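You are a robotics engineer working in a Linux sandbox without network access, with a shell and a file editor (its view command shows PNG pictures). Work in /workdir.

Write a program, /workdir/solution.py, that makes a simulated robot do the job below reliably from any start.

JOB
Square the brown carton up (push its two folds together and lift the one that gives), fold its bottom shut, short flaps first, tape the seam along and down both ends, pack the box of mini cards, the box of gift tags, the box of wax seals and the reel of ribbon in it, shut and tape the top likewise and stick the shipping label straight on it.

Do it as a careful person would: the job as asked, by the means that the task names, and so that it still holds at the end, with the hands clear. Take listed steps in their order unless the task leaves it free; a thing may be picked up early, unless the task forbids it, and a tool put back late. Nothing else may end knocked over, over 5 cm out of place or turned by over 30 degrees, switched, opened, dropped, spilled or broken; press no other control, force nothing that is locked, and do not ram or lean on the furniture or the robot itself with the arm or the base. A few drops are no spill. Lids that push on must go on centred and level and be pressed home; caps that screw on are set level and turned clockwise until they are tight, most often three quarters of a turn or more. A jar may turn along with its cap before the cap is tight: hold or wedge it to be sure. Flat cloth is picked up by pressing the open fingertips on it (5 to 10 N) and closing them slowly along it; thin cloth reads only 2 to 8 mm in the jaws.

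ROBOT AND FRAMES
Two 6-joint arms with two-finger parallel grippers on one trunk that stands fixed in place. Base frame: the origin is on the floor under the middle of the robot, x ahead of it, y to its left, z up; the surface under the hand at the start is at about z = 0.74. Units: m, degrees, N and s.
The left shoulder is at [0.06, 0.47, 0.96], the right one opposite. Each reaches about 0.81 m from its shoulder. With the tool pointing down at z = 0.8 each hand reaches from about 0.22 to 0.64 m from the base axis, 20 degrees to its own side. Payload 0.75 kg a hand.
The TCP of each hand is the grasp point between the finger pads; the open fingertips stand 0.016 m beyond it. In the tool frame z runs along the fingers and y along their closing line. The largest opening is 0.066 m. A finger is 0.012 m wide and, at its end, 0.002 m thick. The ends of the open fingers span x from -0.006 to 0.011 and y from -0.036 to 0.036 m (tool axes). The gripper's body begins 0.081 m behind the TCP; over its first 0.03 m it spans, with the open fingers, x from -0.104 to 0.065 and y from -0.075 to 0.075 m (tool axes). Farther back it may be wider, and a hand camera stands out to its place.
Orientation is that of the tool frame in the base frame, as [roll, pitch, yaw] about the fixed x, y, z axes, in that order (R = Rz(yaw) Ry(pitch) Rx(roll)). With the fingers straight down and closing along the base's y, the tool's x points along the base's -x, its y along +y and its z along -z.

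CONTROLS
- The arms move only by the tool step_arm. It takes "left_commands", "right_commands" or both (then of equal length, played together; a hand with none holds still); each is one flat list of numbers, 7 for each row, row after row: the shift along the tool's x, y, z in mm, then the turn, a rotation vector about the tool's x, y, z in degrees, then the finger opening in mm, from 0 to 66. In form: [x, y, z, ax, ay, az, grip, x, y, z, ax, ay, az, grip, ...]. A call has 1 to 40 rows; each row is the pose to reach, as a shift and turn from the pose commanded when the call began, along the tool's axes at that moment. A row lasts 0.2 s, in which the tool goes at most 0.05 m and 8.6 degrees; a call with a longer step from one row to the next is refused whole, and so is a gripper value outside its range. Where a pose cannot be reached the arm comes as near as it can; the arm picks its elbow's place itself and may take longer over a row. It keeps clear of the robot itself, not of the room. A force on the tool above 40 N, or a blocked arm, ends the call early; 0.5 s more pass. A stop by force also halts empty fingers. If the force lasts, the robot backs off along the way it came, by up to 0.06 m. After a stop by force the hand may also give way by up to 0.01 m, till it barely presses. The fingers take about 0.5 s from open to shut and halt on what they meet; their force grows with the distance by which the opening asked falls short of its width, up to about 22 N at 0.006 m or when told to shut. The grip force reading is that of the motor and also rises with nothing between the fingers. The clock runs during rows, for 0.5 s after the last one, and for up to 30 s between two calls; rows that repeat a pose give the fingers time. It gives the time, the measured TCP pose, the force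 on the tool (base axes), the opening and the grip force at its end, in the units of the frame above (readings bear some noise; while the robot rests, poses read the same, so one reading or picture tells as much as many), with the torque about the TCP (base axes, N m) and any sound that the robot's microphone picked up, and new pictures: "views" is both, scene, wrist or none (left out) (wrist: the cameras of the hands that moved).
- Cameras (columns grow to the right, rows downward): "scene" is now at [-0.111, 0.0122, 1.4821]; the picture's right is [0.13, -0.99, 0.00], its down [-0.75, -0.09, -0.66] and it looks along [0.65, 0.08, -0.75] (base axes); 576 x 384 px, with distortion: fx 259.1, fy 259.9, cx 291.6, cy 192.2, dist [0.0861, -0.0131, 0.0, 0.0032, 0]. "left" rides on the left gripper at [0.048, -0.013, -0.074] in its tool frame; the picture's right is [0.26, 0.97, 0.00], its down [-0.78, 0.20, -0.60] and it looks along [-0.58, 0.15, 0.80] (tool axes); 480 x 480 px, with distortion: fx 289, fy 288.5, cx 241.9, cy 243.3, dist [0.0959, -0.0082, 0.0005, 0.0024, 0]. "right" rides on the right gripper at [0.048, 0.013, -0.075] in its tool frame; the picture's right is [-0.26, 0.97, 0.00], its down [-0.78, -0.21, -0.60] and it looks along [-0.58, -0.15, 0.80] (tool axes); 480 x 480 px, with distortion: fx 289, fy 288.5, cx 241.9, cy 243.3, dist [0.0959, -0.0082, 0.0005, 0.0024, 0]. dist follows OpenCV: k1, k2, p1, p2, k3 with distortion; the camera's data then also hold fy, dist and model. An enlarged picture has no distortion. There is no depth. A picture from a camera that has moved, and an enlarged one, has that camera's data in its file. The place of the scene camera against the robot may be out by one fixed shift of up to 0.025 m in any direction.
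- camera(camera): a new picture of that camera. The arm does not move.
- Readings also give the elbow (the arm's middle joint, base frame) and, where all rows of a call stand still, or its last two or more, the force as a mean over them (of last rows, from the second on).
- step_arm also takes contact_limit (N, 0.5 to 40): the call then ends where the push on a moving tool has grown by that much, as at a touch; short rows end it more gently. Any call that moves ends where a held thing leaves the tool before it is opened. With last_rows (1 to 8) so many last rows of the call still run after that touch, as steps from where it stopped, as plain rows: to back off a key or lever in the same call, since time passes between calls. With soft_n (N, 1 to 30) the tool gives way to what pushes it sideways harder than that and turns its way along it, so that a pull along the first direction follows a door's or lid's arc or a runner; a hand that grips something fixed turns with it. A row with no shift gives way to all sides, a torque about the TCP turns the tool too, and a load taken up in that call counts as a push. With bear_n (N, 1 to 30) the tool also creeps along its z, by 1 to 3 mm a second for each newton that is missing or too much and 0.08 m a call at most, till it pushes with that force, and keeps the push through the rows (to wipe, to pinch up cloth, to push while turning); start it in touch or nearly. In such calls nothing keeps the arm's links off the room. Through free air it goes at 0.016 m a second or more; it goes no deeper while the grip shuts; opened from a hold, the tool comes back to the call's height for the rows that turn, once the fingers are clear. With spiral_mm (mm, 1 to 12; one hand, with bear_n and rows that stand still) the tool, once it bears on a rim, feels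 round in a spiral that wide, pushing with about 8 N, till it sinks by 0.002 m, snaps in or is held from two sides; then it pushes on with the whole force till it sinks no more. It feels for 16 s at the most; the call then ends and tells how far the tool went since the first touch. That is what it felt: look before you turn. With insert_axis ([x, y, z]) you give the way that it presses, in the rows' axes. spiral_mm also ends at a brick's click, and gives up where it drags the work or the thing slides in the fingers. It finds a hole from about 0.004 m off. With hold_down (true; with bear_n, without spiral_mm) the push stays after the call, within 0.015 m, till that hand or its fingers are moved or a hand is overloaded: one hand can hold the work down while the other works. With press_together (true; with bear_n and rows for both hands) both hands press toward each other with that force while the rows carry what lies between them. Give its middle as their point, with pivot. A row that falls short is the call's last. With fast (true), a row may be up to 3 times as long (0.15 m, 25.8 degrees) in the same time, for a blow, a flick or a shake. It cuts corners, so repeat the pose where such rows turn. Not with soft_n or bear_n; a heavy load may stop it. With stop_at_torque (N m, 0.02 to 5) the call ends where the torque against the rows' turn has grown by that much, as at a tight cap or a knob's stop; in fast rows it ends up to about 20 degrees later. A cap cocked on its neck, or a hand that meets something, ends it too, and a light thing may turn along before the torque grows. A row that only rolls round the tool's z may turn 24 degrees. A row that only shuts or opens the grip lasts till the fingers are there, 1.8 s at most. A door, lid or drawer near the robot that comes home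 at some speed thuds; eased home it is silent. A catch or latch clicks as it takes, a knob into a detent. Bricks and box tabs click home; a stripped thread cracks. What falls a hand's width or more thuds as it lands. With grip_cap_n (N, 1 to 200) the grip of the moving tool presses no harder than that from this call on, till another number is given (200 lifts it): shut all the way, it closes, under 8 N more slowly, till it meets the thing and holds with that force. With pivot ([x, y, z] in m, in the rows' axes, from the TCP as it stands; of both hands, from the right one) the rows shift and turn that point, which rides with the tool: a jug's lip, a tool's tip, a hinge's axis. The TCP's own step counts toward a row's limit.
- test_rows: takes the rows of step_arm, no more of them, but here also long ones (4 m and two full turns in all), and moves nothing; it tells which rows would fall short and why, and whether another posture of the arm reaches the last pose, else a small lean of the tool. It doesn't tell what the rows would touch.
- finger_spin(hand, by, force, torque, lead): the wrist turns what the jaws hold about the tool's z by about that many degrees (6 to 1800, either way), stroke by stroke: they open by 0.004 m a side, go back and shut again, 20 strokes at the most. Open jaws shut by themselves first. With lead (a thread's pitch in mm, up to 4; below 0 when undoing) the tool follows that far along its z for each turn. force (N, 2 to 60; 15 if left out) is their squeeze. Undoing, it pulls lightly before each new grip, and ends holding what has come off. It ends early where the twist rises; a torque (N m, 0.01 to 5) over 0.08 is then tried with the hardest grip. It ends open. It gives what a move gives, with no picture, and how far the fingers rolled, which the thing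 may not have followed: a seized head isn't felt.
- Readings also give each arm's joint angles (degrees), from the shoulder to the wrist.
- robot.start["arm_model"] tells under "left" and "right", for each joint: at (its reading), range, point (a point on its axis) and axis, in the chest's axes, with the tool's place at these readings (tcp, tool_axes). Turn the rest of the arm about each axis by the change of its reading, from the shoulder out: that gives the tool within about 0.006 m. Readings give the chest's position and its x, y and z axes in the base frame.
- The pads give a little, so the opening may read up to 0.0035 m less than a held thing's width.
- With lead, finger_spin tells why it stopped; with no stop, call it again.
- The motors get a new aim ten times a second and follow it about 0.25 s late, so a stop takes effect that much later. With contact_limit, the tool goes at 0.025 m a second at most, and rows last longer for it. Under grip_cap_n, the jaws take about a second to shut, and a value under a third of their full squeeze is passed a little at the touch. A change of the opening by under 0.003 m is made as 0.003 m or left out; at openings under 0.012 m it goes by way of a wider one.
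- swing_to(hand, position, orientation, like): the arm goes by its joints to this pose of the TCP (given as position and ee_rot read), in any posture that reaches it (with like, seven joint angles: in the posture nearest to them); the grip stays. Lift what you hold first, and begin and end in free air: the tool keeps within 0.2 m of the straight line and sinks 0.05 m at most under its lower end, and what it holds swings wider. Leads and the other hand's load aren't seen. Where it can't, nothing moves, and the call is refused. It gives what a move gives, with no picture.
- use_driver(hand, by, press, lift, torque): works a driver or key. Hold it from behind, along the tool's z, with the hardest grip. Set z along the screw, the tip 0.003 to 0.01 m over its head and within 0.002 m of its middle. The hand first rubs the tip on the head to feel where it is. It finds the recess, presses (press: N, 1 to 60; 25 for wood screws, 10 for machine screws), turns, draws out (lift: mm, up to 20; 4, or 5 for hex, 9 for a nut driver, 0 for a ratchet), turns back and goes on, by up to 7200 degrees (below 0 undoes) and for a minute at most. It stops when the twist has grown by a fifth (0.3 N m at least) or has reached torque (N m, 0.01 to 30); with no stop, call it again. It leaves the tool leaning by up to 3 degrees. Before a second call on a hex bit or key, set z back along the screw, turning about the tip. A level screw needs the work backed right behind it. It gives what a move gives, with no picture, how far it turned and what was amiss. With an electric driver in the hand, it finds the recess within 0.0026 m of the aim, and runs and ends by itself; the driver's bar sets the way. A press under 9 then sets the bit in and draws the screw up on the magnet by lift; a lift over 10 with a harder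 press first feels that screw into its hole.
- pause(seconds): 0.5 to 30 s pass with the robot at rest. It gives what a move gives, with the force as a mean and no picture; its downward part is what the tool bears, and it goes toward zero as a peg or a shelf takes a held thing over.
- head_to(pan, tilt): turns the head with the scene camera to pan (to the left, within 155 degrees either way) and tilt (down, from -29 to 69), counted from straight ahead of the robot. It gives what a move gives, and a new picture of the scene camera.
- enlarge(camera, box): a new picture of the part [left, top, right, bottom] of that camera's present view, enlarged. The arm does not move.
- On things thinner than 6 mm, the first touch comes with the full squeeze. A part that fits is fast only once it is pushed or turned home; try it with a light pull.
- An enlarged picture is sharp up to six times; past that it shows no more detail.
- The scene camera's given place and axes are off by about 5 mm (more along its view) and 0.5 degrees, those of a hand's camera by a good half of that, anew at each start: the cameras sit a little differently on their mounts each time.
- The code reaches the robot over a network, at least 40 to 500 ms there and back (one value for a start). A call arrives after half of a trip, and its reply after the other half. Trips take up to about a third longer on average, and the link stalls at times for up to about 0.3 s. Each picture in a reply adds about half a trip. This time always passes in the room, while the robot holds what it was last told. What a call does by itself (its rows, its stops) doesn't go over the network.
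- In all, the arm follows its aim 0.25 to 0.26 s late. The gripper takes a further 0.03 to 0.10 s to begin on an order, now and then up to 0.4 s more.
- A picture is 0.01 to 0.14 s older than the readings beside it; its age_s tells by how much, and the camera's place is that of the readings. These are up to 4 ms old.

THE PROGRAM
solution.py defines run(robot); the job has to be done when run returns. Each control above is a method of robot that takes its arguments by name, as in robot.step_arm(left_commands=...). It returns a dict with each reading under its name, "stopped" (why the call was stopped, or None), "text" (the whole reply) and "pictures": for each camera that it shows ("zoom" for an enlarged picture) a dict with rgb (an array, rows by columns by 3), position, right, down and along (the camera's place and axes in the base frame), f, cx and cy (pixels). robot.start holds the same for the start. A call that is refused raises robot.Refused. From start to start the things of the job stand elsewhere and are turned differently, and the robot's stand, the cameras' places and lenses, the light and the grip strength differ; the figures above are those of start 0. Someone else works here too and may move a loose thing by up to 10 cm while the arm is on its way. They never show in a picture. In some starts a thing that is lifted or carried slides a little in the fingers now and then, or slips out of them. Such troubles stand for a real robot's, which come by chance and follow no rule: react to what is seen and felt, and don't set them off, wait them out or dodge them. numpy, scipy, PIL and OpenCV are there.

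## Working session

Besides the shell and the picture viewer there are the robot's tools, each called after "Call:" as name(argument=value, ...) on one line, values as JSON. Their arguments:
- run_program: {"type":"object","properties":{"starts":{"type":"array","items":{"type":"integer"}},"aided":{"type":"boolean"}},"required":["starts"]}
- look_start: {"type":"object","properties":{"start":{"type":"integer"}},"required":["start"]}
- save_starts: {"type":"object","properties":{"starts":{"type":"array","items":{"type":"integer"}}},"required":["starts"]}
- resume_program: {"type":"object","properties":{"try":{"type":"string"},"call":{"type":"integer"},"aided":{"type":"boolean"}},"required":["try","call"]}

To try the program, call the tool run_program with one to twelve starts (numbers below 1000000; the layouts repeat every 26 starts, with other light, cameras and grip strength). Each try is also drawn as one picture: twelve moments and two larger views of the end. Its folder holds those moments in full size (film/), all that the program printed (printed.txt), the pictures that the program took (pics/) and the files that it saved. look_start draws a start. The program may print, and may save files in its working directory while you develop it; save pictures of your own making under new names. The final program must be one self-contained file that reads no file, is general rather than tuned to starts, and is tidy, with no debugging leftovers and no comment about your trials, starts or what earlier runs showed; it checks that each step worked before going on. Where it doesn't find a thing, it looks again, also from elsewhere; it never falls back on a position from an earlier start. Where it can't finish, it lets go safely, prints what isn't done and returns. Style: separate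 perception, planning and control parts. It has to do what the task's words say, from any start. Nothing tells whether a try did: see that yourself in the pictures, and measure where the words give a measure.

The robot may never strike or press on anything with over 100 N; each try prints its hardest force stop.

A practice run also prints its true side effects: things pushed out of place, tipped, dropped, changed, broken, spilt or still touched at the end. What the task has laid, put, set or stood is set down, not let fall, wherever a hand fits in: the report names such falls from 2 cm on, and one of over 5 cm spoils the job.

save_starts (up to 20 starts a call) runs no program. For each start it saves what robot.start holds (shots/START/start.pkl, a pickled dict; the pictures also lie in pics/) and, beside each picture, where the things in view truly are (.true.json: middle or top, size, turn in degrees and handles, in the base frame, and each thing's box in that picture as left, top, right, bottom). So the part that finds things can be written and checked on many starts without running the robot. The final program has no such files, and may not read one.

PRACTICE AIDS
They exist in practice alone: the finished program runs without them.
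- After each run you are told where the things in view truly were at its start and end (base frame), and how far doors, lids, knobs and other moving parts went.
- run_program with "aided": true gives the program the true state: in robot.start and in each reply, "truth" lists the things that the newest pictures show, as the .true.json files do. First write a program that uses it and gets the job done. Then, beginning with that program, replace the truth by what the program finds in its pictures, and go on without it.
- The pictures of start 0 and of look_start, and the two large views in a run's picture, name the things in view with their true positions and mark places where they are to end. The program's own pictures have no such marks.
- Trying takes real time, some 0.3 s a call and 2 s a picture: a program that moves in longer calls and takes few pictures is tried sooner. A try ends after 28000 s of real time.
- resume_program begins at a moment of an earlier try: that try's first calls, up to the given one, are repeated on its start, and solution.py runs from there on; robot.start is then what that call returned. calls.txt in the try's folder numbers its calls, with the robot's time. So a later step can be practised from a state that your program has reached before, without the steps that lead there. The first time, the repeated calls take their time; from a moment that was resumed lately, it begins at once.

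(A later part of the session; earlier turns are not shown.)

```bash
cd /workdir && cat dev/plan.py
```

```text
HAND_CAMERA = {s: Pose(vec(0.048, 0.013 * SIGN[s], -0.074), tool_axes(vec(-0.58, -0.15 * SIGN[s], 0.8), x=vec(-0.26 * SIGN[s], 0.97, 0)))
               for s in SIDES}


def parked(side):
    return Pose(vec(0.25, -0.42 * SIGN[side], 1.1), pointing(90, 15 * SIGN[side]))


def toward(side, point):
    """The azimuth from an arm's shoulder to a point."""
    return bearing(point - SHOULDER[side])


def camera_on(side, point, R, distance):
    """The hand's pose, turned as R, from which its camera looks at a point."""
    return Pose(point - R @ (HAND_CAMERA[side] @ (distance * Z)), R)


def calibration_poses(side, middle, count=8):
    """Poses that look at the flat carton with the wrist's joints as different as can be."""
    options = []
    distance = np.clip(norm(middle - SHOULDER[side]) - 0.38, 0.33, 0.44)
    for pitch, turn, roll in itertools.product((30, 50, 70, 90, 108), range(-60, 61, 20), range(-150, 151, 30)):
        pose = camera_on(side, middle, pointing(pitch, toward(side, middle) + turn, roll), distance)
        q = solve(side, pose)
        if (pose.R @ HAND_CAMERA[side].R)[2, 2] < -0.64 and pose.p[2] > 0.92 and pose.p[0] > 0.25 and abs(q[3]) < 100 \
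                and q[4] > 15 and slack(side, pose) > 20:
            options.append((q[3:] * (1, 2, 0.6), pose))
    chosen = options[:1]
    while len(chosen) < min(count, len(options)):
        chosen.append(max(options, key=lambda o: min(norm(o[0] - c[0]) for c in chosen)))
    return [pose for _, pose in sorted(chosen, key=lambda c: c[0][2])]


SITE, TAPING_SITE, PACKING_SITE = vec(0.355, -0.04, -51.0), vec(0.365, -0.042, -48.5), vec(0.352, 0.0, -50.0)
TURNING_SITE = vec(0.37, -0.005, -88.0)
WIDEST, FACE = 134, 0.126


def stop_pose(front, back, lift, pitch):
    """The left fingertips, by their lower edge, at the near fold of the lying carton; front is the frame of its front wall."""
    R = pointing(pitch, yaw_of(front))
    return tip_at(front @ vec(-LONG / 2 - 0.012 - back, 0, lift) - TIP_HALF * R[:, 0], R)


def fold_pose(front, rise, push, lift=0.0):
    """The right fingertips, by their upper edge, on the far fold of the flat carton, which is raised about its near fold."""
    R = pointing(66, yaw_of(front) + 180)
    edge = -LONG / 2 * X + rot(Y, -rise) @ vec(LONG + SHORT + 0.002 - push, 0, 0.008 + lift)
    return tip_at(front @ edge + TIP_HALF * R[:, 0], R)


def lift_pose(front, angle, radius=FACE):
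    """The right fingertips, by their upper edge, on the wall that rises, or pressing its fold toward its foot."""
    R = pointing(66, yaw_of(front) + 180)
    return tip_at(front @ vec(LONG / 2 + radius * cos(angle), 0, CARD + radius * sin(angle)) + TIP_HALF * R[:, 0], R)


def radius_of(front, hand):
    """How far the upper edge of the right fingertips is from the foot of the wall that rises."""
    return norm((front.inv() @ (hand @ (TIP - TIP_HALF * X)) - vec(LONG / 2, 0, CARD))[::2])


def flap_pinch(carton, skew, back, bend):
    """The left hand on the back bottom flap, which it bends outward."""
    hinge = carton @ Pose(vec(-0.015, -SHORT / 2 - CARD / 2, -DEEP / 2), rot(X, -bend))
    R = tool_axes(vec(sin(skew), 0, cos(skew)), x=Z)
    return hinge @ Pose(-0.057 * Z - back * R[:, 2], R)


def pinch_ways(poses):
    """The left hand's ways to the flap, with the carton through these poses, and down and away from it."""
    def ways(skew):
        return ([flap_pinch(poses[0], skew, 0.06, 22).shifted(0.13 * Z), flap_pinch(poses[0], skew, 0.05, 20)],
                [flap_pinch(pose, skew, 0, 14 - 1.4 * i) for i, pose in enumerate(poses)],
                [flap_pinch(poses[-1], skew, back, 0).shifted(-0.041 * Z) for back in (0, 0.04, 0.11)])
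    return max(map(ways, (32, 22, 14)), key=lambda option: min(comfort('left', *option[0], *option[1]), 12))


def standing_up(start, site):
    """The carton's poses from lying to hanging upside down a little above the site."""
    end = Pose(vec(*site[:2], TABLE + DEEP / 2 + FLAP), rot(Z, site[2]) @ rot(X, 180))
    poses = []
    for t in np.linspace(0, 1, 11):
        pose = Pose(start.p + t * (end.p - start.p), rot(Z, t * wrap(site[2] - yaw_of(start))) @ start.R @ rot(X, -90 * t))
        pose.p[2] = TABLE + 0.073 * cos(90 * t) + 0.1205 * sin(90 * t) + 0.04 * min(1, 4 * t)
        poses.append(pose)
    return poses


def short_flap_pose(rim, side, angle, radius=0.052, gap=0.004):
    """A fingertip on the outside of a short flap; rim is the frame of the carton's upper rim, with x along the seam."""
    inward = -SIGN[side] * X
    point = -inward * LONG / 2 + (radius * cos(angle) + gap * sin(angle) - 0.009) * Z + (radius * sin(angle) - gap * cos(angle)) * inward
    return rim @ tip_at(point, pointing(32, 90 + 90 * SIGN[side]))


def pliers_pose(rim, side, up):
    """The open jaws over a short wall and its flap."""
    options = [rim @ tip_at(vec(SIGN[side] * (LONG / 2 - 0.008), -0.012 * way, up - CARD), tool_axes(vec(0, -way * sin(3), -cos(3)), x=way * Y))
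               for way in (1, -1)]
    return min(options, key=lambda pose: abs(solve(side, pose)[5]))


LONG_FOLD = {'left': ((0.014, 0.052), (0.034, 0.046), (0.044, 0.036), (0.048, 0.02), (0.048, 0.0)),
             'right': ((0.012, 0.052), (0.03, 0.046), (0.039, 0.034), (0.04, 0.016), (0.038, -0.002))}


def long_flap_pose(rim, side, inward, up):
    """A fingertip on the outside of a long flap, so far inward of and above its hinge."""
    return rim @ tip_at(vec(0, -SIGN[side] * (SHORT / 2 - inward), up), pointing(35, {'left': -65, 'right': 90}[side]))


def long_flap_way(rim, side, angle):
    """A fingertip's way from above to the outside of a long flap that leans by angle, and round with it until it lies flat."""
    arc = [(0.09, 0.02, angle), (0.056, 0.016, angle)] + [(0.054, 0.005, a) for a in np.linspace(angle, 0, 4)]
    steps = [(radius * sin(a) - gap * cos(a), radius * cos(a) + gap * sin(a)) for radius, gap, a in arc]
    return [long_flap_pose(rim, side, *step) for step in [(steps[0][0] - 0.015, 0.14), *steps, *LONG_FOLD[side]]]


def gun_pose(rim, along, up, lean=3.0, across=0.0, turn=0.0, cant=0.0, bend=0.0):
    """The tape gun with its roller's axle at this place over the seam, and its handle leaning ahead.

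    With bend it is turned further about its handle, which presses the roller ahead."""
    x = -(cos(lean) * Z + sin(lean) * X)
    R = rot(Z, turn) @ rot(X, cant) @ np.column_stack([x, np.cross(Y, x), Y])
    return rim @ Pose(vec(along, across, up + CARD) - R @ ROLLER, R) @ Pose(np.zeros(3)).turned(Z, -bend, HANDLE)


def far_wall_view(rim):
    return camera_on('right', rim @ vec(LONG / 2 + CARD, 0, -0.04), pointing(58, yaw_of(rim) + 150), 0.2)


def hold_pose(rim, along, across, up, turn=-62):
    """The left fingertips on the shut long flaps."""
    return rim @ tip_at(vec(along, across, up + CARD + 0.005), pointing(33, turn))


PINCH = 0.01 * Z


def gun_lifted(gun, rise, pitch, held=vec(-0.076, HANDLE[1], -0.005)):
    """The hand on a point of the lying gun's handle, when that is raised about the gun's nose by so many degrees."""
    raised = Pose(np.zeros(3)).turned(Y, rise, vec(ROLLER[0], HANDLE[1], -0.025))
    return gun @ Pose(raised @ held, pointing(pitch, 0)) @ Pose(-PINCH)


def gun_shown(pitch):
    """The hand that shows the hanging gun to the scene camera."""
    return Pose(vec(0.42, -0.32, 1.14), pointing(pitch, 55))


def wall_pose(axle, side, gap, pitch, aslant, roll):
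    """The shut fingertips on a short wall, at an axle through the carton. They only grip if they meet it head on or sideways."""
    R = pointing(pitch, yaw_of(axle) + 90 + 90 * SIGN[side] - aslant, roll)
    return tip_at(axle @ (SIGN[side] * (LONG / 2 + CARD + gap + TIP_HALF * abs(R[:, 0] @ axle.R[:, 0])) * X), R)


def wall_ways(side, steps, wide):
    """A hand's ways down to a short wall from so wide of it, with the carton through steps of an axle and angles, and up again."""
    come, leave = ([wall_pose(axle, side, gap, *angles).shifted(up * Z) for gap, up in ((wide, 0.12), (wide - 0.01, 0.04), (0.016, 0))]
                   for axle, *angles in (steps[0], steps[-1]))
    return come, [wall_pose(axle, side, -0.012, *angles) for axle, *angles in steps], leave[::-1]


def moving_over(rim, site):
    """Each hand's steps that take the standing carton from its place to a site."""
    start, end = rim.shifted(-0.028 * Z), level(*site[:2], rim.p[2] - 0.028, site[2])
    return dict.fromkeys(SIDES, [(axle, 33, 36, 14) for axle in (start, start.shifted(0.014 * Z), end.shifted(0.014 * Z), end.shifted(0.002 * Z))])


def turning_over(rim):
    """Each hand's steps that roll the carton from upside down to upright."""
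    steps = [(0.093, -90), *((0.155, roll) for roll in range(-90, 91, 15)), (0.105, 90), (0.084, 90)]
    return {s: [(level(*rim.p[:2], TABLE + height, yaw_of(rim)), 10, 0, roll * SIGN[s]) for height, roll in steps] for s in SIDES}


def over_view(side, point):
    """The hand whose camera looks at a point of the table from the arm's own side."""
    return camera_on(side, point, pointing(82, 70 * SIGN[side]), 0.38)


def spread_pose(rim, side, long, angle, gap=0.005, radius=0.05):
    """A fingertip on the inside of a short or long flap that leans outward by angle."""
    out = SIGN[side] * (-Y if long else X)
    point = out * (SHORT if long else LONG) / 2 + rot(np.cross(Z, out), angle) @ (radius * Z - gap * out)
    pitch, turn = {'left': ((68, 0), (62, -20)), 'right': ((68, 180), (62, 90))}[side][long]
    return rim @ tip_at(point, pointing(pitch, turn))


def block(pose, length, width, height):
    """An obstacle that stands on the table under a pose."""
    return level(*pose.p[:2], TABLE, yaw_of(pose)), vec(length / 2, width / 2, height)


DECK = block(Pose(np.zeros(3)), 0.4, 2, 0.095)


def good_block(name, top):
    return block(top, *GOODS[name][0] * ((0.9, 0.9, 1) if name == REEL else 1))


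def tool_blocks(gun, label):
    """The tape gun and the label's feeder."""
    return [block(gun @ Pose(HANDLE), 0.134, 0.024, 0.046), block(gun @ Pose(0.067 * X), 0.174, 0.125, 0.058),
            block(label @ Pose(0.021 * X), 0.142, 0.12, 0.076)]


def open_carton_blocks(rim):
    return [block(rim, LONG + 0.09, SHORT, 0.165), block(rim, LONG, SHORT + 0.13, 0.15)]


def outline(pose, half):
    """Points round the foot of a block."""
    t, one = np.linspace(-1, 1, 13), np.ones(13)
    return pose @ (np.column_stack([np.r_[t, t, one, -one], np.r_[one, -one, t, t], np.zeros(52)]) * half)


def gaps(points, blocks):
    """The distance from each point to the nearest block."""
    return np.min([norm(np.maximum(np.abs(pose.inv() @ points) - half, 0)) for pose, half in blocks], 0)


def clearance(pose, blocks):
    """How far an open hand is from the blocks, taking its fingers, rail and cameras as balls."""
    balls = np.array([(0.0025 - 0.007 * t, s * (0.034 + 0.012 * t), 0.013 - 0.09 * t, 0.003 + 0.015 * t)
                      for t in np.linspace(0, 1, 8) for s in (1, -1)] + [(0.004, y, -0.095, 0.022) for y in np.linspace(-0.058, 0.058, 5)]
                     + [(-0.087, 0, -0.115, 0.026), (0.052, 0, -0.08, 0.018)])
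    return (gaps(pose @ balls[:, :3], blocks) - balls[:, 3]).min()


def comfort(side, *poses):
    """Slack, in which a straight wrist counts as a limit too."""
    return min(slack(side, *poses), min(solve(side, pose)[4] for pose in poses) - 3)


def backed(pose, distance):
    return pose @ Pose(-distance * Z)


def raised(side, pose, height=0.97):
    """The pose high above this one, drawn toward the shoulder as far as reach asks."""
    pose = pose.shifted((height - pose.p[2]) * Z)
    reach = reach_of(side, pose)
    return pose.shifted(min(np.sqrt(0.58 ** 2 - reach[2] ** 2) - norm(reach[:2]), 0) * heading(bearing(reach)))


def grasp(turn, lean, cant=0):
    """The hand on a good, in the frame of the middle of the good's top."""
    return level(0, 0, -0.018, turn) @ tip_at(0.01 * sin(lean) * X, pointing(90 - lean, 0) @ rot(X, cant))


def grasps(name, top, blocks, leans):
    """The hands and holds that can take a good, the easiest first."""
    options = []
    for side, turn, lean, cant in itertools.product(SIDES, range(0, 360, 30 if name == REEL else 180), leans, (0, -9, 9)):
        pose = top @ grasp(turn, lean, cant)
        spare = STRETCH - max(norm(reach_of(side, backed(pose, back))) for back in (0, 0.07))
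        room = min(clearance(backed(pose, back), blocks) for back in (0, 0.04)) if spare > 0.012 else 0
        if room > 0.005:
            cost = abs(lean - 2) / 10 + abs(cant) / 4 + 3 * ramp(spare, 0.04, 0.012) + 3 * ramp(room, 0.02, 0.005)
            options.append((cost + abs(solve(side, pose)[5]) / 200, side, (turn, lean, cant)))
    return ((side, hold) for _, side, hold in sorted(options) if at_ease(side, top @ grasp(*hold)))


def at_ease(side, pose):
    return comfort(side, backed(pose, 0.07), pose) > 12


PACKING = dict(zip(GOODS, (  # place along and across the seam, height of what it lies on, the hand's lean along the seam and its most tilt
    (-0.024, 0, 0.006, 0, 2), (0.0395, 0, 0.005, 10, 2), (-0.002, 0.032, 0.039, 5, 20), (-0.002, -0.033, 0.039, 5, 20))))


def packing_leans(name):
    return range(-10, PACKING[name][4] + 14, 6)


def packing_pose(rim, name, side, lean):
    """The hand that sets a good, which it holds with this lean, down in the carton."""
    along, across, floor, slant, tilt = PACKING[name]
    size, options = GOODS[name][0], []
    for way in [np.sign(across)] if across else (1, -1):
        hand = Pose(np.zeros(3), rot(Y, -slant) @ pointing(90 - np.clip(lean - 5, 2, tilt), 90 * way))
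        good = hand @ grasp(0, lean).inv()
        corners = good @ (np.array(list(itertools.product((-0.5, 0.5), (-0.5, 0.5), (-1, 0)))) * size)
        middle = corners.mean(0)
        options.append(rim @ hand.shifted(vec(along - middle[0], across - middle[1], floor - DEEP - CARD - corners[:, 2].min())))
    return max(options, key=lambda pose: slack(side, pose))


def packing_grasp(name, top, blocks, rim=level(*PACKING_SITE[:2], 0, PACKING_SITE[2])):
    """The hand and hold for a good that also suit the carton's inside, or None."""
    return next(grasps(name, top, blocks + open_carton_blocks(rim), packing_leans(name)), None)


def pressing(side, points):
    """The shut fingertips along these points, as steep as reach allows; or None."""
    for pitch in range(77, 34, -3):
        R = pointing(pitch, toward(side, points[0]))
        way = [tip_at(point - TIP_HALF * R[:, 0], R) for point in points]
        if max(norm(reach_of(side, pose)) for pose in way) < 0.575:
            return way
    return None


class Errand:
    """Plans how a good gets out of a room and to a place from which it can be packed."""

    def __init__(self, name, top, blocks, room, bare):
        self.name, self.top, self.blocks, self.room, self.bare = name, top, blocks, room, bare
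        self.holds = list(grasps(name, top, blocks, range(2, 45, 6)))

    def foot(self, top):
        return outline(*good_block(self.name, top))

    def outside(self, top):
        return gaps(self.foot(top), self.room).min() > 0.018

    def packable(self, top):
        return self.outside(top) and packing_grasp(self.name, top, [b for b in self.blocks if b[1][2] > 0.02]) is not None

    def graspable(self, top):
        return not self.holds and next(grasps(self.name, top, self.blocks, range(2, 27, 6)), None) is not None

    def carry(self, wanted):
        """A hand, its hold and its pose for setting the good down on a wanted place; or None."""
        spots = []
        for x, y, turn in itertools.product(np.arange(0.25, 0.61, 0.015), np.arange(-0.3, 0.5, 0.015), range(-90, 90, 30)) if self.holds else ():
            spot = level(x, y, self.top.p[2], turn)
            if self.bare(self.foot(spot)).min() > 0.008 and self.outside(spot):
                near = gaps(self.foot(spot), self.blocks).min()
                spots += [(0.5 * ramp(near, 0.035, 0.012) + norm(spot.p[:2] - (0.28, 0.42)), spot)] * int(near > 0.012)
        for _, spot in sorted(spots, key=lambda spot: spot[0])[:400]:
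            ends = [(side, hold, spot.turned(Z, turn) @ grasp(*hold)) for side, hold in self.holds[:24] for turn in (0, 180)]
            end = next(((side, hold, pose) for side, hold, pose in ends if norm(reach_of(side, pose)) < 0.58 and abs(solve(side, pose)[5]) < 110
                        and clearance(pose, self.blocks) > 0.005 and at_ease(side, pose)), None)
            if end and wanted(spot):
                return end
        return None

    def drag(self, wanted):
        """A hand and its way for dragging the good by its top to a wanted place; or None."""
        for length, azimuth, side in itertools.product((0.04, 0.07, 0.1, 0.14, 0.19), range(0, 360, 15), SIDES):
            tops = [self.top.shifted(d * heading(azimuth)) for d in np.linspace(0, length, 6)]
            way = pressing(side, [top.p for top in tops]) if cos(azimuth - toward(side, self.top.p)) < 0.3 else None
            if way and min(gaps(self.foot(top), self.blocks).min() for top in tops[1:]) > 0.005 and tops[-1].p[0] < 0.63 \
                    and self.bare(tops[-1].p[None]) + (length < 0.1) > 0.02 and min(clearance(pose, self.blocks) for pose in way) > -0.01 \
                    and wanted(tops[-1]) and wanted(tops[-2]):
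                return side, way
        return None

    def plan(self):
        """The kind of the next move and its particulars, or None."""
        ways = [('carry', self.packable), ('drag', self.packable), ('drag', self.graspable)]
        if not self.outside(self.top):
            ways += [('carry', self.outside), ('drag', self.outside)]
        return next(((kind, move) for kind, wanted in ways for move in [getattr(self, kind)(wanted)] if move), None)


def front_of(place):
    """The frame of the flat carton's front wall."""
    return level(place[0], place[1], TABLE, place[2]) @ Pose(-SHORT / 2 * X)


def flat_block(place):
    return block(front_of(place) @ Pose(SHORT / 2 * X), LONG + SHORT + 0.005, DEEP + 2 * FLAP + 0.005, 0.012)


def working_room(way):
    """What has to be clear of goods to slide the flat carton along a way, square it at its end, and turn it over on the site."""
    front = front_of(way[-1])
    return [flat_block(place) for place in way] + [block(front @ Pose(-0.125 * X), 0.06, 0.25, 0.1),
                                                   block(front @ Pose(-0.14 * X), 0.08, 0.11, 0.1), block(front @ Pose(vec(-0.18, -0.01, 0)), 0.16, 0.06, 0.1),
                                                   block(level(*TURNING_SITE[:2], 0, 0), 0.22, 0.24, 0.1),
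                                                   block(level(0.36, 0.215, 0, 0), 0.06, 0.05, 0.1)]


def plan_squaring(place, goods, tools):
    """The way of the flat carton to a place that suits squaring, and the goods that have to go first."""
    best, span, options = vec(0.415, -0.06, -88), vec(0.04, 0.08, 20), []
    feet = {name: outline(*good_block(name, top)) for name, top in goods.items()}
    for end in [place] + [best + span * step for step in itertools.product((-1, 0, 1), np.linspace(-1, 1, 7), np.linspace(-1, 1, 5))]:
        front, stay = front_of(end), end is place
        margin, off = 0.003 if stay else 0.012, (end - best) / span
        hands = {'left': [stop_pose(front, 0, 0, 73)], 'right': [fold_pose(front, 0, -0.015), lift_pose(front, 140)]}
        if np.abs(off).max() > 1.25 or clearance(hands['right'][0], tools) < margin or min(slack(s, *hands[s]) for s in SIDES) < 12:
            continue
        move = vec(*(end - place)[:2], wrap(end[2] - place[2]))
        for bulge in [vec(0, 0, 0)] if stay else itertools.product((0, 0.04), (0, 0.04, 0.08), [0]):
            way = [end] if stay else [place + t * move + sin(180 * t) * vec(*bulge) for t in np.linspace(0, 1, 9)]
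            edges = np.concatenate([outline(*flat_block(step)) for step in way[2:] or way])
            tight = ramp(min(gaps(edges, tools).min(), edges[:, 0].min() - 0.19), margin, -0.01)
            room = working_room(way)
            moved = [name for name, foot in feet.items() if gaps(foot, room).min() < margin]
            effort = 0.0 if stay else 0.4 + 2 * norm(move[:2]) + abs(move[2]) / 200 + 3 * norm(bulge)
            options.append((effort + 20 * tight + sum(0.6 + 3 * ramp(goods[name].p[1], 0.1, 0) for name in moved) + 0.15 * off @ off, way, moved))
    if not options:
        raise Trouble('there is no room to square the carton')
    return min(options, key=lambda option: option[0])[1:]


def plan_slide(way):
    """The ways of both hands, pressing on the flat carton, for as much of its way as one stroke can do."""
    way = [place for place in way if abs(place[2] - way[0][2]) < 55]
    middle = (way[0][2] + way[-1][2]) / 2
    return {s: pressing(s, [vec(*place[:2], TABLE + 0.0115) - SIGN[s] * 0.1 * heading(90 + place[2] - middle) for place in way]) for s in SIDES}


def label_pinch(label, along, up):
    """The right hand, with one finger over the other, at the label on its feeder."""
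    return label @ tip_at(vec(along, 0, up), pointing(22, 0, 90))


LABEL_PLACE = -0.034


def label_pose(rim, along, up):
    """The right hand that lays the label on the nearer long flap."""
    return rim @ tip_at(vec(along, LABEL_PLACE, up + CARD), pointing(25, 180, 90))


def dab_pose(rim, along, up):
    """The left fingertips on the label."""
    return rim @ tip_at(vec(along, LABEL_PLACE, up + CARD + 0.003), pointing(60, -10))
```

```bash
cd /workdir && sed -n 1,330p dev/job.py
```

```text
class Skill:
    """A part of the job."""

    def __init__(self, world):
        self.world, self.rig = world, world.rig

    def persist(self, action, tries=3):
        """Does something; after a trouble, it clears the hands and begins again."""
        for _ in range(tries - 1):
            try:
                return action()
            except Trouble as trouble:  #R except Trouble:
                print(f'#{self.rig.n} TROUBLE', trouble, where())  #D
                self.rig.withdraw()
        return action()


class Calibrating(Skill):
    def calibrate(self):
        """Learns the errors of joints and cameras from pictures of the flat carton."""
        rig, world = self.rig, self.world
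        rig.calibration = Calibration()
        place, view = world.see_flat()
        sights = [('scene', view, None, sight_flat(view, place))]
        for side in SIDES:
            for pose in calibration_poses(side, vec(*place[:2], TABLE)):
                with contextlib.suppress(Refusal):
                    rig.swing(side, pose)
                    rig.call('pause', seconds=0.5)
                    view = world.eyes.hand(side)
                    sights.append((side, view, rig.joints(side), sight_flat(view, place)))
            rig.park(side)
        if norm((world.see_flat()[0] - place) * (1, 1, 0.003)) > 0.003:
            raise Trouble('the flat carton does not lie still')
        _, miss = rig.calibration.fit([sight for sight in sights if sight[3] is not None], place)
        print('calibration', miss, [s[3] is not None for s in sights], rig.calibration.zero, rig.calibration.mount)  #D
        if miss > 0.002:
            raise Trouble('the cameras and arms could not be calibrated')
        for side in SIDES:
            rig.swing(side, parked(side))

    def run(self):
        self.persist(self.calibrate)


class Handling(Skill):
    """Moves the goods."""

    def take(self, name, side, hold):
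        """Tells whether the good was where it had been seen, and is in the hand now."""
        rig, top = self.rig, self.world.goods[name]
        pose = top @ grasp(*hold)
        rig.swing(side, raised(side, backed(pose, 0.07)), pose)
        rig.go({side: backed(pose, 0.07)}, grip=66)
        rig.settle(side)
        score, seen = find_good(self.world.eyes.hand(side), name, near=top.p)
        turn = wrap(yaw_of(seen) - yaw_of(top), 180)
        print(f'#{rig.n} hand', name, side, hold, round(float(score), 2), mm(seen.p - top.p), round(turn, 1))  #D
        if score > 0.3 and norm(seen.p - top.p) < 0.015 and abs(turn) < 10:
            pose = level(*seen.p, yaw_of(top) + turn) @ grasp(*hold)
            rig.go({side: backed(pose, 0.028)}, speed=0.1)
            rig.settle(side)
            rig.go({side: pose}, speed=0.05)
            rig.jaws(side, 0)
            print('   width', rig.width(side))  #D
            if abs(rig.width(side) + 0.002 - GOODS[name][0][1]) > 0.005:
                rig.jaws(side, 66)
        rig.go({side: [backed(pose, 0.06), raised(side, backed(pose, 0.06))]}, speed=0.12)
        return rig.holds(side)

    def set_down(self, side, pose, height):
        """Lowers what the hand holds from a height to its place, and lets go."""
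        rig, over = self.rig, raised(side, pose, height)
        rig.swing(side, raised(side, pose), over, pose)
        rig.go({side: over}, speed=0.1)
        rig.settle(side)
        if not rig.holds(side):
            raise Slipped('what the hand held has left it')
        rig.go({side: pose}, speed=0.06)
        rig.jaws(side, 1000 * rig.width(side) + 9)
        rig.go({side: [backed(pose, 0.03), over, raised(side, pose)]}, speed=0.1)

    def drag(self, ways):
        """Presses the shut fingertips on something and takes it along."""
        rig = self.rig
        for s, way in ways.items():
            rig.swing(s, raised(s, way[0]), *way)
        rig.go({s: way[0].shifted(0.02 * Z) for s, way in ways.items()}, grip=0)
        rig.settle(*ways)
        rig.go({s: [pose.shifted(-0.009 * Z) for pose in way] for s, way in ways.items()}, speed=0.05)
        rig.go({s: [way[-1].shifted(0.03 * Z), raised(s, way[-1])] for s, way in ways.items()}, speed=0.12)

    def shift(self, name, carton, room):
        """Makes the next move that brings a good out of a room and within easy reach. Tells whether there was one."""
        world = self.world
        errand = Errand(name, world.goods[name], world.obstacles(name) + carton, room, world.bare).plan()
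        if errand:
            kind, (side, *move) = errand
            print(f'#{self.rig.n}', kind, name, side, f3((move[1] if kind == 'carry' else move[0][-1]).p))  #D
            if kind == 'drag':
                self.drag({side: move[0]})
            elif self.take(name, side, move[0]):
                self.set_down(side, move[1].shifted(0.001 * Z), 0.81)
            self.rig.park()
        return bool(errand)


class Squaring(Handling):
    def __init__(self, world):
        super().__init__(world)
        self.lifts, self.radius = itertools.cycle((-0.001, -0.0025, 0, -0.0015, 0.001, -0.003)), FACE

    def make_room(self):
        """Moves goods out of the way, and slides the flat carton to where both hands can work on it."""
        world, stuck = self.world, set()
        world.tools = tool_blocks(world.see_gun(), world.see_label())
        for _ in range(16):
            place = world.see_flat()[0]
            world.see_goods()
            way, in_way = plan_squaring(place, world.goods, world.tools)
            print(f'#{self.rig.n} flat', f3(place), '->', f3(way[-1]), in_way)  #D
            awkward = [name for name, top in world.goods.items() if name not in stuck and not packing_grasp(name, top, [DECK] + world.tools)]
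            for name in sorted(in_way, key=lambda name: -world.goods[name].p[1]) + awkward:
                if self.shift(name, [flat_block(place)], working_room(way)):
                    break
                stuck.add(name)
            else:
                if len(way) == 1:
                    world.front, world.corner = front_of(place), 2.0
                    return
                self.drag(plan_slide(way))
        raise Trouble('no room could be made for the carton')

    def reach_folds(self, right, pitch):
        """Sets the left fingertips against the near fold, and the right ones at a pose."""
        rig, front, corner = self.rig, self.world.front, self.world.corner
        rig.swing('left', stop_pose(front, 0.02, 0.12, pitch), *(stop_pose(front, 0, 0, steep) for steep in (pitch, 48, 38)))
        rig.swing('right', right.shifted(0.1 * Z), *(lift_pose(front, angle) for angle in range(0, 151, 15)))
        self.world.see_lying(corner)
        if norm(self.world.front.p - front.p) > 0.008:
            raise Trouble('the carton does not lie still')
        rig.go({'left': stop_pose(front, 0.004, 0.016, pitch), 'right': right.shifted(0.012 * Z)}, grip=50)
        rig.settle(*SIDES)
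        rig.go({'left': stop_pose(front, 0.004, -0.004, pitch), 'right': right}, speed=0.04)
        self.world.front = front

    def lift_fold(self):
        """Pushes the two folds of the flat carton together, and lifts the one that gives."""
        rig, front, lift = self.rig, self.world.front, next(self.lifts)
        self.reach_folds(fold_pose(front, 0, -0.012, lift), 73)
        rig.go({'right': fold_pose(front, 0, -0.003, lift)}, speed=0.04)
        rig.settle('right', within=0.0012)
        rig.show('near', ['right'])  #D
        rig.go({'right': [fold_pose(front, 0, 0.007, lift), fold_pose(front, 0, 0.016, lift + 0.003)]}, speed=0.03)
        rig.show('pushed', ['right'])  #D
        rig.go({'right': [fold_pose(front, *step) for step in ((7, 0.017), (10, 0.024), (15, 0.03))]}, speed=0.04)
        self.world.see_lying(3, 24, 36, 48)
        if self.world.corner < 20:
            raise Trouble('the fold does not rise')

    def meet_fold(self):
        """Sets the fingertips on the raised fold of a carton that has sprung part of the way back."""
        front, angle = self.world.front, self.world.corner + 1.4 + 400 * next(self.lifts)
        self.reach_folds(lift_pose(front, angle, SHORT + 0.02), 73)
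        self.rig.settle('right', within=0.0012)
        self.rig.go({'right': [lift_pose(front, angle, SHORT + 0.002), lift_pose(front, angle + 1.2, SHORT - 0.01)]}, speed=0.03)

    def sweep(self, angles):
        """Takes the fold round through these angles, bearing on it no harder than is needed to keep the carton down."""
        for angle in angles:
            self.rig.go({'right': lift_pose(self.world.front, angle, self.radius)}, speed=0.055)
            print('    sweep', round(angle), mm(self.radius), mm(radius_of(self.world.front, self.rig.pose('right'))), self.rig.force('right'))  #D
            self.radius = max(self.radius + max(0.0004 * (norm(self.rig.force('right')) - 22), -0.003), FACE)

    def raise_walls(self):
        rig, world = self.rig, self.world
        self.radius = max(radius_of(world.front, rig.pose('right')) - 0.005, FACE)
        self.sweep(np.arange(64, world.corner + 3, -8)[::-1])
        world.see_lying(52, 64)
        if world.corner < 56:
            raise Trouble('the walls do not rise')
        rig.go({'left': stop_pose(world.front, -0.002, 0, 38)})

    def bend_creases(self):
        """Swings the walls past square, and holds them there for so long that they stay square."""
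        rig, world, angle = self.rig, self.world, WIDEST + 2
        self.sweep((72, 82, 92))
        world.see_lying(80, 92)
        if world.corner < 83:
            raise Trouble('the walls do not follow the hand')
        self.sweep((102, 112, 122))
        rig.go({'left': [stop_pose(world.front, 0.05, 0.03, 38), stop_pose(world.front, 0.11, 0.15, 38)]})
        world.see_lying(112, 124)
        for _ in range(3):
            self.sweep([angle])
            world.see_lying(124, 135)
            if world.corner > WIDEST - 1:
                break
            angle += min(1 + WIDEST - world.corner, 6)
        rig.call('pause', seconds=5)
        back = [lift_pose(world.front, a, self.radius + 0.008) for a in np.linspace(angle - 5, 70, 7)]
        rig.go({'right': back + [lift_pose(world.front, 45, 0.22), lift_pose(world.front, 45, 0.22).shifted(0.08 * Z)]}, speed=0.12)
        rig.park('right', 'left')
        world.see_lying(78, 90)

    def square(self):
        world = self.world
        try:
            if world.front is not None:
                world.see_lying()
        except Trouble:
            world.front = None
        if world.front is None or world.corner < 7:
            self.make_room()
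            self.lift_fold()
            self.raise_walls()
        elif world.corner < 62:
            self.meet_fold()
            self.raise_walls()
        elif world.corner < 88:
            self.reach_folds(lift_pose(world.front, world.corner - 14), 38)
            self.radius = FACE
        if world.corner < 88:
            self.bend_creases()
        if world.corner < 88:
            raise Trouble('the carton does not stay square')

    def stand_up(self):
        """Takes the squared carton by a flap and stands it upside down on the site."""
        rig, world = self.rig, self.world
        self.square()
        start = lying_carton(*world.front.p[:2], yaw_of(world.front), world.corner).pose
        poses = standing_up(start.shifted(SHORT / 2 * cos(world.corner) * start.R[:, 0]), SITE)
        before, way, after = pinch_ways(poses)
        rig.swing('left', *before, *way)
        rig.go({'left': before[1:]}, grip=45)
        rig.settle('left')
        rig.go({'left': way[0]}, speed=0.08)
        rig.jaws('left', 0)
        rig.show('pinch', ['left'])  #D
        if not rig.holds('left'):
            raise Trouble('the flap is not between the fingers')
        rig.go({'left': way[1:]}, speed=0.1)
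        rig.settle('left')
        rig.go({'left': after[0]}, speed=0.04)
        rig.jaws('left', 30)
        rig.go({'left': after[1:]})
        rig.park('left')
        world.expect_standing(SITE, upright=False)
        world.see_standing(spread=4)

    def run(self):
        self.persist(self.stand_up, 10)


class Placing(Skill):
    """Moves the standing carton."""

    def carry(self, steps):
        """Takes the carton between the shut fingertips of both hands, moves it through their steps and lets go."""
        rig = self.rig
        wide, come, ways, leave = 0.04 - 0.06 * sin(min(*self.world.flaps[1::2], 0)), {}, {}, {}
        for s in SIDES:
            come[s], ways[s], leave[s] = wall_ways(s, steps[s], wide)
            if slack(s, *come[s][1:], *ways[s]) < 0:
                raise Trouble('the carton is out of reach')
        for s in SIDES:
            rig.swing(s, *come[s], *ways[s])
            rig.go({s: come[s][1:]}, grip=0)
        rig.settle(*SIDES)
        rig.go({s: ways[s][0] for s in SIDES}, speed=0.03)
        rig.go({s: ways[s][1:-1] for s in SIDES}, speed=0.07, spin=28)
        carry_note(self.world, 'carried')  #D
        rig.go({s: ways[s][-1] for s in SIDES}, speed=0.04)
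        carry_note(self.world, 'down')  #D
        rig.go({s: leave[s][0] for s in SIDES}, speed=0.04)
        rig.go({s: leave[s][1:] for s in SIDES})
        rig.park()

    def centre(self, site, leeway):
        """Brings the carton to a site, unless it has been seen near enough to it."""
        world = self.world
        for _ in range(3):
            if norm(world.rim.p[:2] - site[:2]) < leeway and abs(yaw_of(world.rim) - site[2]) < 350 * leeway:
                return
            self.carry(moving_over(world.rim, site))
            world.rim, leeway = rim_of(site, world.upright), leeway + 0.003
            world.see_standing(spread=4)


class Folding(Placing):
    def push_short_flaps(self):
        """Pushes both short flaps in at once; they spring half of the way back."""
        rig, world = self.rig, self.world
        world.see_standing()
        self.centre(PACKING_SITE if world.upright else SITE, 0.035)
        rim, start = world.rim, min(world.flaps[1], world.flaps[3], 0)
        for s in SIDES:
            rig.swing(s, short_flap_pose(rim, s, start, 0.14, 0.06), *(short_flap_pose(rim, s, a) for a in (start, 45, 90)))
        rig.go({s: short_flap_pose(rim, s, start, gap=0.025) for s in SIDES}, grip=0)
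        rig.settle(*SIDES)
        rig.go({s: [short_flap_pose(rim, s, a) for a in np.linspace(start, 88, 7)] for s in SIDES}, speed=0.05)
        rig.go({s: [short_flap_pose(rim, s, a) for a in (70, 40)] + [short_flap_pose(rim, s, 0, 0.13, 0.05)] for s in SIDES}, speed=0.1)
        rig.park()
        world.see_standing((world.flaps[0], 48, world.flaps[2], 48), world.flaps)
        if min(world.flaps[1], world.flaps[3]) < 25:
            raise Trouble('the short flaps do not fold')

    def crease(self, side):
        """Folds a short flap against its wall between the jaws, so that it stays down."""
        rig, world, flap = self.rig, self.world, SHORT_FLAP[side]
        rig.swing(side, pliers_pose(world.rim, side, 0.1))
        rig.go({side: pliers_pose(world.rim, side, 0.06)}, grip=46)
        rig.settle(side)
        rig.go({side: pliers_pose(world.rim, side, -0.036)}, speed=0.05)
        rig.show('pliers', [side])  #D
        for opening in (25, 15, 15, 46):
            rig.jaws(side, opening)
        rig.go({side: pliers_pose(world.rim, side, 0.1)}, speed=0.1)
        rig.park(side)
        world.see_standing(*(np.where(np.arange(4) == flap, angle, world.flaps) for angle in (92, 46)), favour=0.075)
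        if world.flaps[flap] < 82:
            raise Trouble('a short flap does not stay down')

    def fold_long_flaps(self):
        """Pushes both long flaps down, and leaves the left hand holding them across the seam."""
        rig, world = self.rig, self.world
        rim = world.rim
        ways = {s: long_flap_way(rim, s, min(world.flaps[LONG_FLAP[s]], 0)) for s in SIDES}
        for s in SIDES:
```

```bash
cd /workdir && sed -n 331,640p dev/job.py
```

```text
            rig.swing(s, *ways[s])
        rig.go({s: ways[s][1] for s in SIDES}, grip=0)
        rig.settle(*SIDES)
        rig.go({s: ways[s][2:] for s in SIDES}, speed=0.05)
        world.flaps = vec(45, 92, 45, 92)
        world.see_standing((85, 92, 85, 92), spread=8)
        if norm(world.rim.p - rim.p) > 0.005:
            rim = world.rim
            rig.go({s: [long_flap_pose(rim, s, *step) for step in LONG_FOLD[s][2:]] for s in SIDES}, speed=0.05)
        rig.go({'left': [long_flap_pose(rim, 'left', 0.045, 0.03), long_flap_pose(rim, 'left', 0.03, 0.065)]}, speed=0.1)
        rig.go({'left': hold_pose(rim, 0.045, 0.018, 0.052)}, grip=66)
        rig.settle('left')
        rig.go({'left': [hold_pose(rim, 0.045, *step) for step in ((0.012, 0.036), (0.002, 0.018), (-0.002, -0.028))]}, speed=0.05)
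        rig.go({'right': [long_flap_pose(rim, 'right', 0.04, 0.025), long_flap_pose(rim, 'right', -0.06, 0.1)]}, speed=0.1)
        rig.park('right')
        world.see_standing(SHUT, spread=3)
        if min(world.flaps) < 82:
            raise Trouble('the long flaps do not shut')

    def run(self):
        self.persist(self.push_short_flaps)
        for side in SIDES:
            self.persist(lambda: self.crease(side))


class Taping(Folding):
    def __init__(self, world):
        super().__init__(world)
        self.home, self.grip = None, None

    def pick_gun(self):
        rig, world = self.rig, self.world
        for _ in range(3):
            gun = world.see_gun()
            way = [gun_lifted(gun, rise, 80 - 0.35 * rise) for rise in range(0, 71, 10)]
            rig.swing('right', way[0].shifted(0.15 * Z), *way)
            rig.go({'right': way[0].shifted(0.05 * Z)}, grip=44)
            rig.settle('right')
            if norm(find_gun(world.eyes.close_up(gun.p, 0.2), gun.p)[1] @ ROLL - gun @ ROLL) < 0.005:
                rig.go({'right': way[0]}, speed=0.05)
                rig.jaws('right', 0)
                if abs(rig.width('right') - 0.022) < 0.004:
                    if self.home is None or norm(gun.p - self.home.p) > 0.03:
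                        self.home = gun
                    return rig.go({'right': way[1:] + [way[-1].shifted(0.1 * Z)]}, speed=0.1)
                rig.jaws('right', 44)
            rig.go({'right': way[0].shifted(0.15 * Z)})
            rig.park('right')
        raise Trouble('the tape gun could not be taken')

    def swing_gun(self):
        """Tilts the hand until the gun has swung to the angle that suits taping."""
        pitch = 27
        for _ in range(4):
            self.rig.go({'right': gun_shown(pitch)}, spin=25)
            angle = self.world.see_grip()[1]
            if not 15 < angle < 39:
                break
            pitch -= 43 - angle
        self.rig.go({'right': gun_shown(90 - angle)}, spin=25)
        self.grip, angle = self.world.see_grip()
        if not 33 < angle < 58:
            raise Trouble('the tape gun does not sit well in the hand')

    def put_gun(self):
        """Stands the gun on its nose where that lay, and lets it swing down between the fingers."""
        rig = self.rig
        for _ in range(3):
            with contextlib.suppress(Stopped):
                if rig.goal('right').p[2] < 1.09:
                    rig.go({'right': raised('right', rig.goal('right'), 1.1)}, speed=0.08)
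        rig.go({'right': [gun_shown(pitch) for pitch in (60, 100, 62)]}, spin=30)
        grip, angle = self.world.see_grip()
        top = np.clip(angle + 50, 25, 75)
        way = [gun_lifted(self.home, top * t, 78 + (top - angle - 78) * t, grip @ PINCH) for t in np.linspace(1, 0, 15)]
        rig.go({'right': [way[0].shifted(0.1 * Z), way[0].shifted(0.02 * Z)]}, spin=25)
        rig.settle('right')
        rig.go({'right': [pose.shifted(-0.002 * Z) for pose in way]}, speed=0.08, spin=25)
        rig.jaws('right', 44)
        rig.go({'right': way[-1].shifted(0.12 * Z)}, speed=0.12)
        rig.park('right')

    def roller_to(self, *places, **options):
        self.rig.go({'right': [gun_pose(self.world.rim, *place) @ self.grip for place in places]}, **options)

    def roller(self):
        """Where the roller's axle is read to be, from the middle of the carton's upper face."""
        return self.world.rim.inv() @ (self.rig.pose('right') @ self.grip.inv() @ ROLLER) - CARD * Z

    def stick_near_end(self):
        """Presses the tape to the near wall, harder each time, until it is heard to come off the roll."""
        rig, square = self.rig, (0, 0, 88.5 - self.world.corner, 0)
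        self.roller_to((0, 0.05, 3, -0.11), (-0.15, 0.05, 3, -0.06), (-0.14, 0.015, *square), (-0.13, -0.056, *square))
        rig.settle('right')
        for bend in (8, 12, 16, 20):
            self.roller_to((-0.112, -0.056, *square), (-0.104, -0.056, *square, bend), speed=0.04, spin=12)
            tape_note(self, 'in %d' % bend)  #D
            rig.heard = ''
            self.roller_to((-0.104, -0.03, *square, bend), speed=0.02)
            if 'rip' in rig.heard:
                return self.roller_to((-0.104, -0.012, *square, bend), speed=0.02)
            self.roller_to((-0.12, -0.03, *square), speed=0.04, spin=12)
        raise Trouble('the tape does not stick')

    def tape_along(self):
        """Rolls the tape up over the near edge and along the seam, while the left hand makes way."""
        rig, rim = self.rig, self.world.rim
        for up in (0.021, 0.028, 0.035, None):
            if up is None:
                raise Trouble('the tape gun does not get over the edge')
            self.roller_to((-0.088, 0.008), (-0.088, up), speed=0.02, spin=10, rest=1)
            self.roller_to((-0.084, up), (-0.082, -0.01, 3, -0.007, 0, -0.5), speed=0.025)
            if self.roller()[2] > 0:
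                break
        self.roller_to((-0.05, -0.01, 3, -0.007, 0, -0.5), speed=0.025)
        tape_note(self, 'top')  #D
        rig.go({'left': [hold_pose(rim, 0.045, 0, 0.02), hold_pose(rim, 0.03, 0.06, 0.03, -70), hold_pose(rim, 0, 0.055, 0.02, -75)]}, speed=0.08)
        rig.go({'left': hold_pose(rim, 0, 0.055, -0.03, -75)}, speed=0.05)
        self.roller_to((0.1, -0.01, 3, -0.007, 0, -0.5), speed=0.03)

    def tape_far_end(self):
        """Rolls the tape down the far wall, and tilts the gun until its blade cuts."""
        turn = 92.5 - self.world.corner
        self.roller_to((0.104, -0.008), (0.104, 0.016), speed=0.03)
        self.roller_to((0.11, 0.018, 20), (0.118, 0.018, 45), (0.128, 0.014, 70, 0, turn), (0.126, -0.018, 70, 0, turn), speed=0.04, spin=20)
        self.roller_to((0.094, -0.018, 70, 0, turn), speed=0.025)
        self.roller_to((0.094, -0.036, 70, 0, turn), speed=0.02)
        tape_note(self, 'down')  #D
        self.roller_to((0.1, -0.042, 45, 0, turn), (0.1, -0.048, 28, 0, turn), speed=0.03, spin=18)
        self.roller_to((0.145, -0.048, 25, 0, turn), (0.16, 0.08, 3), speed=0.06, spin=20)

    def seal(self):
        rig, world = self.rig, self.world
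        world.see_standing(world.flaps, SHUT, *((a, 92, b, 92) for a, b in itertools.product((-45, 45), repeat=2)), favour=0.02)
        self.centre(TAPING_SITE, 0.013)
        self.fold_long_flaps()
        self.pick_gun()
        try:
            self.swing_gun()
            self.stick_near_end()
            self.tape_along()
            self.tape_far_end()
        finally:
            if rig.holds('right'):
                self.put_gun()
        rig.go({'left': [rig.goal('left').shifted(0.06 * Z), hold_pose(world.rim, 0, 0.07, 0.08, -75)]})
        rig.park('left')
        world.see_standing(SHUT, (45, 92, 45, 92), spread=3)
        if min(world.flaps) < 85:
            raise Trouble('the tape does not hold the flaps')

    def run(self):
        for _ in range(2):
            self.persist(self.seal, 4)
            if self.world.see_tape() > 0.03:
                return
        raise Flaw('the tape does not run down the far end')


class Turning(Placing):
    def turn_over(self):
        world = self.world
        world.see_which_way_up()
        if not world.upright:
            self.centre(TURNING_SITE, 0.014)
            self.carry(turning_over(world.rim))
            world.upright = True
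            world.see_which_way_up()
        if not world.upright:
            raise Trouble('the carton has not turned over')

    def spread_flaps(self, long, angle):
        """Bends two of the top flaps outward, to make room for a hand."""
        rig, world = self.rig, self.world
        world.see_standing()
        self.centre(PACKING_SITE, 0.022)
        ways = {s: [spread_pose(world.rim, s, long, a) for a in np.linspace(0, angle, 8)] for s in SIDES}
        starts = {s: spread_pose(world.rim, s, long, 0, 0.022 if long else 0.034) for s in SIDES}
        for s in SIDES:
            rig.swing(s, raised(s, ways[s][3], 0.98), starts[s], *ways[s])
        rig.go({s: [starts[s].shifted(0.06 * Z), starts[s].shifted(0.035 * Z)] for s in SIDES}, grip=0)
        rig.settle(*SIDES)
        rig.go({s: [starts[s]] + ways[s] for s in SIDES}, speed=0.05)
        rig.go({s: [ways[s][5], ways[s][3], raised(s, ways[s][3], 0.98)] for s in SIDES}, speed=0.1)
        rig.park()
        world.see_standing((-55 * long, -35) * 2, world.flaps)
        if max(world.flaps[1 - long::2]) > -15:
            raise Trouble('the top flaps do not spread')

    def run(self):
        self.persist(self.turn_over)
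        self.persist(lambda: self.spread_flaps(False, 80))
        self.persist(lambda: self.spread_flaps(True, 118))


class Packing(Handling, Placing):
    def pack(self, name):
        world = self.world
        for _ in range(6):
            self.rig.park()
            world.see_standing()
            self.centre(PACKING_SITE, 0.035)
            world.see_goods()
            choice = packing_grasp(name, world.goods[name], world.obstacles(name), world.rim)
            if choice is None:
                carton = open_carton_blocks(world.rim)
                if not self.shift(name, carton, carton):
                    raise Trouble('the %s is out of reach' % name)
            elif self.take(name, *choice):
                self.set_down(choice[0], packing_pose(world.rim, name, choice[0], choice[1][1]), 0.9)
                del world.goods[name]
                return self.rig.park()
        raise Trouble('the %s could not be taken' % name)

    def run(self):
        for name in GOODS:
            self.persist(lambda: self.pack(name), 4)
        self.world.see_standing()  #D
        goods_note(self.world)  #D


class Labelling(Placing):
    def dab(self, *places):
        rim = self.world.rim
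        self.rig.go({'left': [dab_pose(rim, along, up) for along in places for up in (0.012, -0.009, -0.009, 0.012)]}, speed=0.06)

    def fetch(self):
        """Draws the label off its feeder by its free end, and brings it over the carton."""
        rig, rim, label = self.rig, self.world.rim, self.world.see_label()
        way = [label_pinch(label, -0.15, 0.13).toward(label_pose(rim, 0.05, 0.12), t) for t in np.linspace(0, 1, 7)]
        rig.swing('right', label_pinch(label, -0.12, 0.12), label_pinch(label, -0.03, 0), *way, label_pose(rim, 0.03, 0))
        rig.go({'right': label_pinch(label, -0.08, 0.012)}, grip=24)
        rig.settle('right')
        rig.go({'right': label_pinch(label, -0.03, -0.003)}, speed=0.05)
        rig.jaws('right', 0)
        rig.go({'right': [label_pinch(label, -0.07, 0.01), label_pinch(label, -0.13, 0.04)]}, speed=0.04)
        rig.go({'right': way + [label_pose(rim, 0.014, 0.07)]}, speed=0.12)
        rig.settle('right')

    def lay(self):
        """Lays the label on the carton, holds it there while the right hand lets go, and dabs it down."""
        rig, rim = self.rig, self.world.rim
        rig.swing('left', dab_pose(rim, -0.07, 0.1), dab_pose(rim, 0.04, 0))
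        rig.go({'left': dab_pose(rim, -0.06, 0.03)}, grip=36)
        rig.settle('left')
        rig.go({'right': [label_pose(rim, *step) for step in ((0.014, 0.045), (0.022, 0.032), (0.027, 0.018))]}, speed=0.04)
        self.dab(-0.04)
        rig.go({'right': label_pose(rim, 0.03, 0.006)}, speed=0.05)
        rig.go({'left': [dab_pose(rim, -0.01, 0.018), dab_pose(rim, -0.01, -0.008)]}, speed=0.05)
        rig.jaws('right', 8)
        rig.go({'right': label_pose(rim, 0.07, 0.01)}, speed=0.03)
        rig.go({'right': label_pose(rim, 0.13, 0.08), 'left': dab_pose(rim, -0.01, 0.018)}, speed=0.1)
        rig.park('right')
        self.dab(*np.linspace(-0.04, 0.04, 5))
        rig.jaws('left', 4)
        self.dab(*np.linspace(0.04, -0.04, 5))
        rig.go({'left': dab_pose(rim, -0.06, 0.1)})
        rig.park()

    def stick(self):
        """Returns by how many degrees the label is askew."""
        world = self.world
        world.see_standing(SHUT, spread=3)
        self.centre(TAPING_SITE, 0.025)
        self.fetch()
        label_note(world, 'hover')  #D
        self.lay()
        world.see_standing(SHUT, spread=3)
        score, label = find_stuck_label(world.eyes.close_up(world.rim.p, 0.14), world.rim)
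        print('stuck', score, mm(world.rim.inv() @ label.p), yaw_of(label) - yaw_of(world.rim))  #D
        label_note(world, 'end')  #D
        if score < 0.5:
            raise Trouble('the label is not on the carton')
        return abs(wrap(yaw_of(label) - yaw_of(world.rim), 180))

    def run(self):
        if self.persist(self.stick) > 8:
            raise Flaw('the label sticks askew')


def stages(world):
    folding, taping = Folding(world), Taping(world)
    return [('getting ready', Calibrating(world)), ('squaring the carton', Squaring(world)),
            ('folding the short bottom flaps', folding), ('shutting and taping the bottom', taping),
            ('turning the carton upright', Turning(world)), ('packing', Packing(world)),
            ('folding the short top flaps', folding), ('shutting and taping the top', taping), ('labelling', Labelling(world))]


def run(robot):
    rig = Rig(robot)
    todo = stages(World(rig))
    while todo:
        name, skill = todo[0]
        try:
            skill.run()
        except Flaw as flaw:
            print('Not well done: %s (%s).' % (name, flaw))
        except Trouble as trouble:
            rig.withdraw()
            print('Stopped, as %s. Not done: %s.' % (trouble, ', '.join(name for name, _ in todo)))
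            return
        del todo[0]
```

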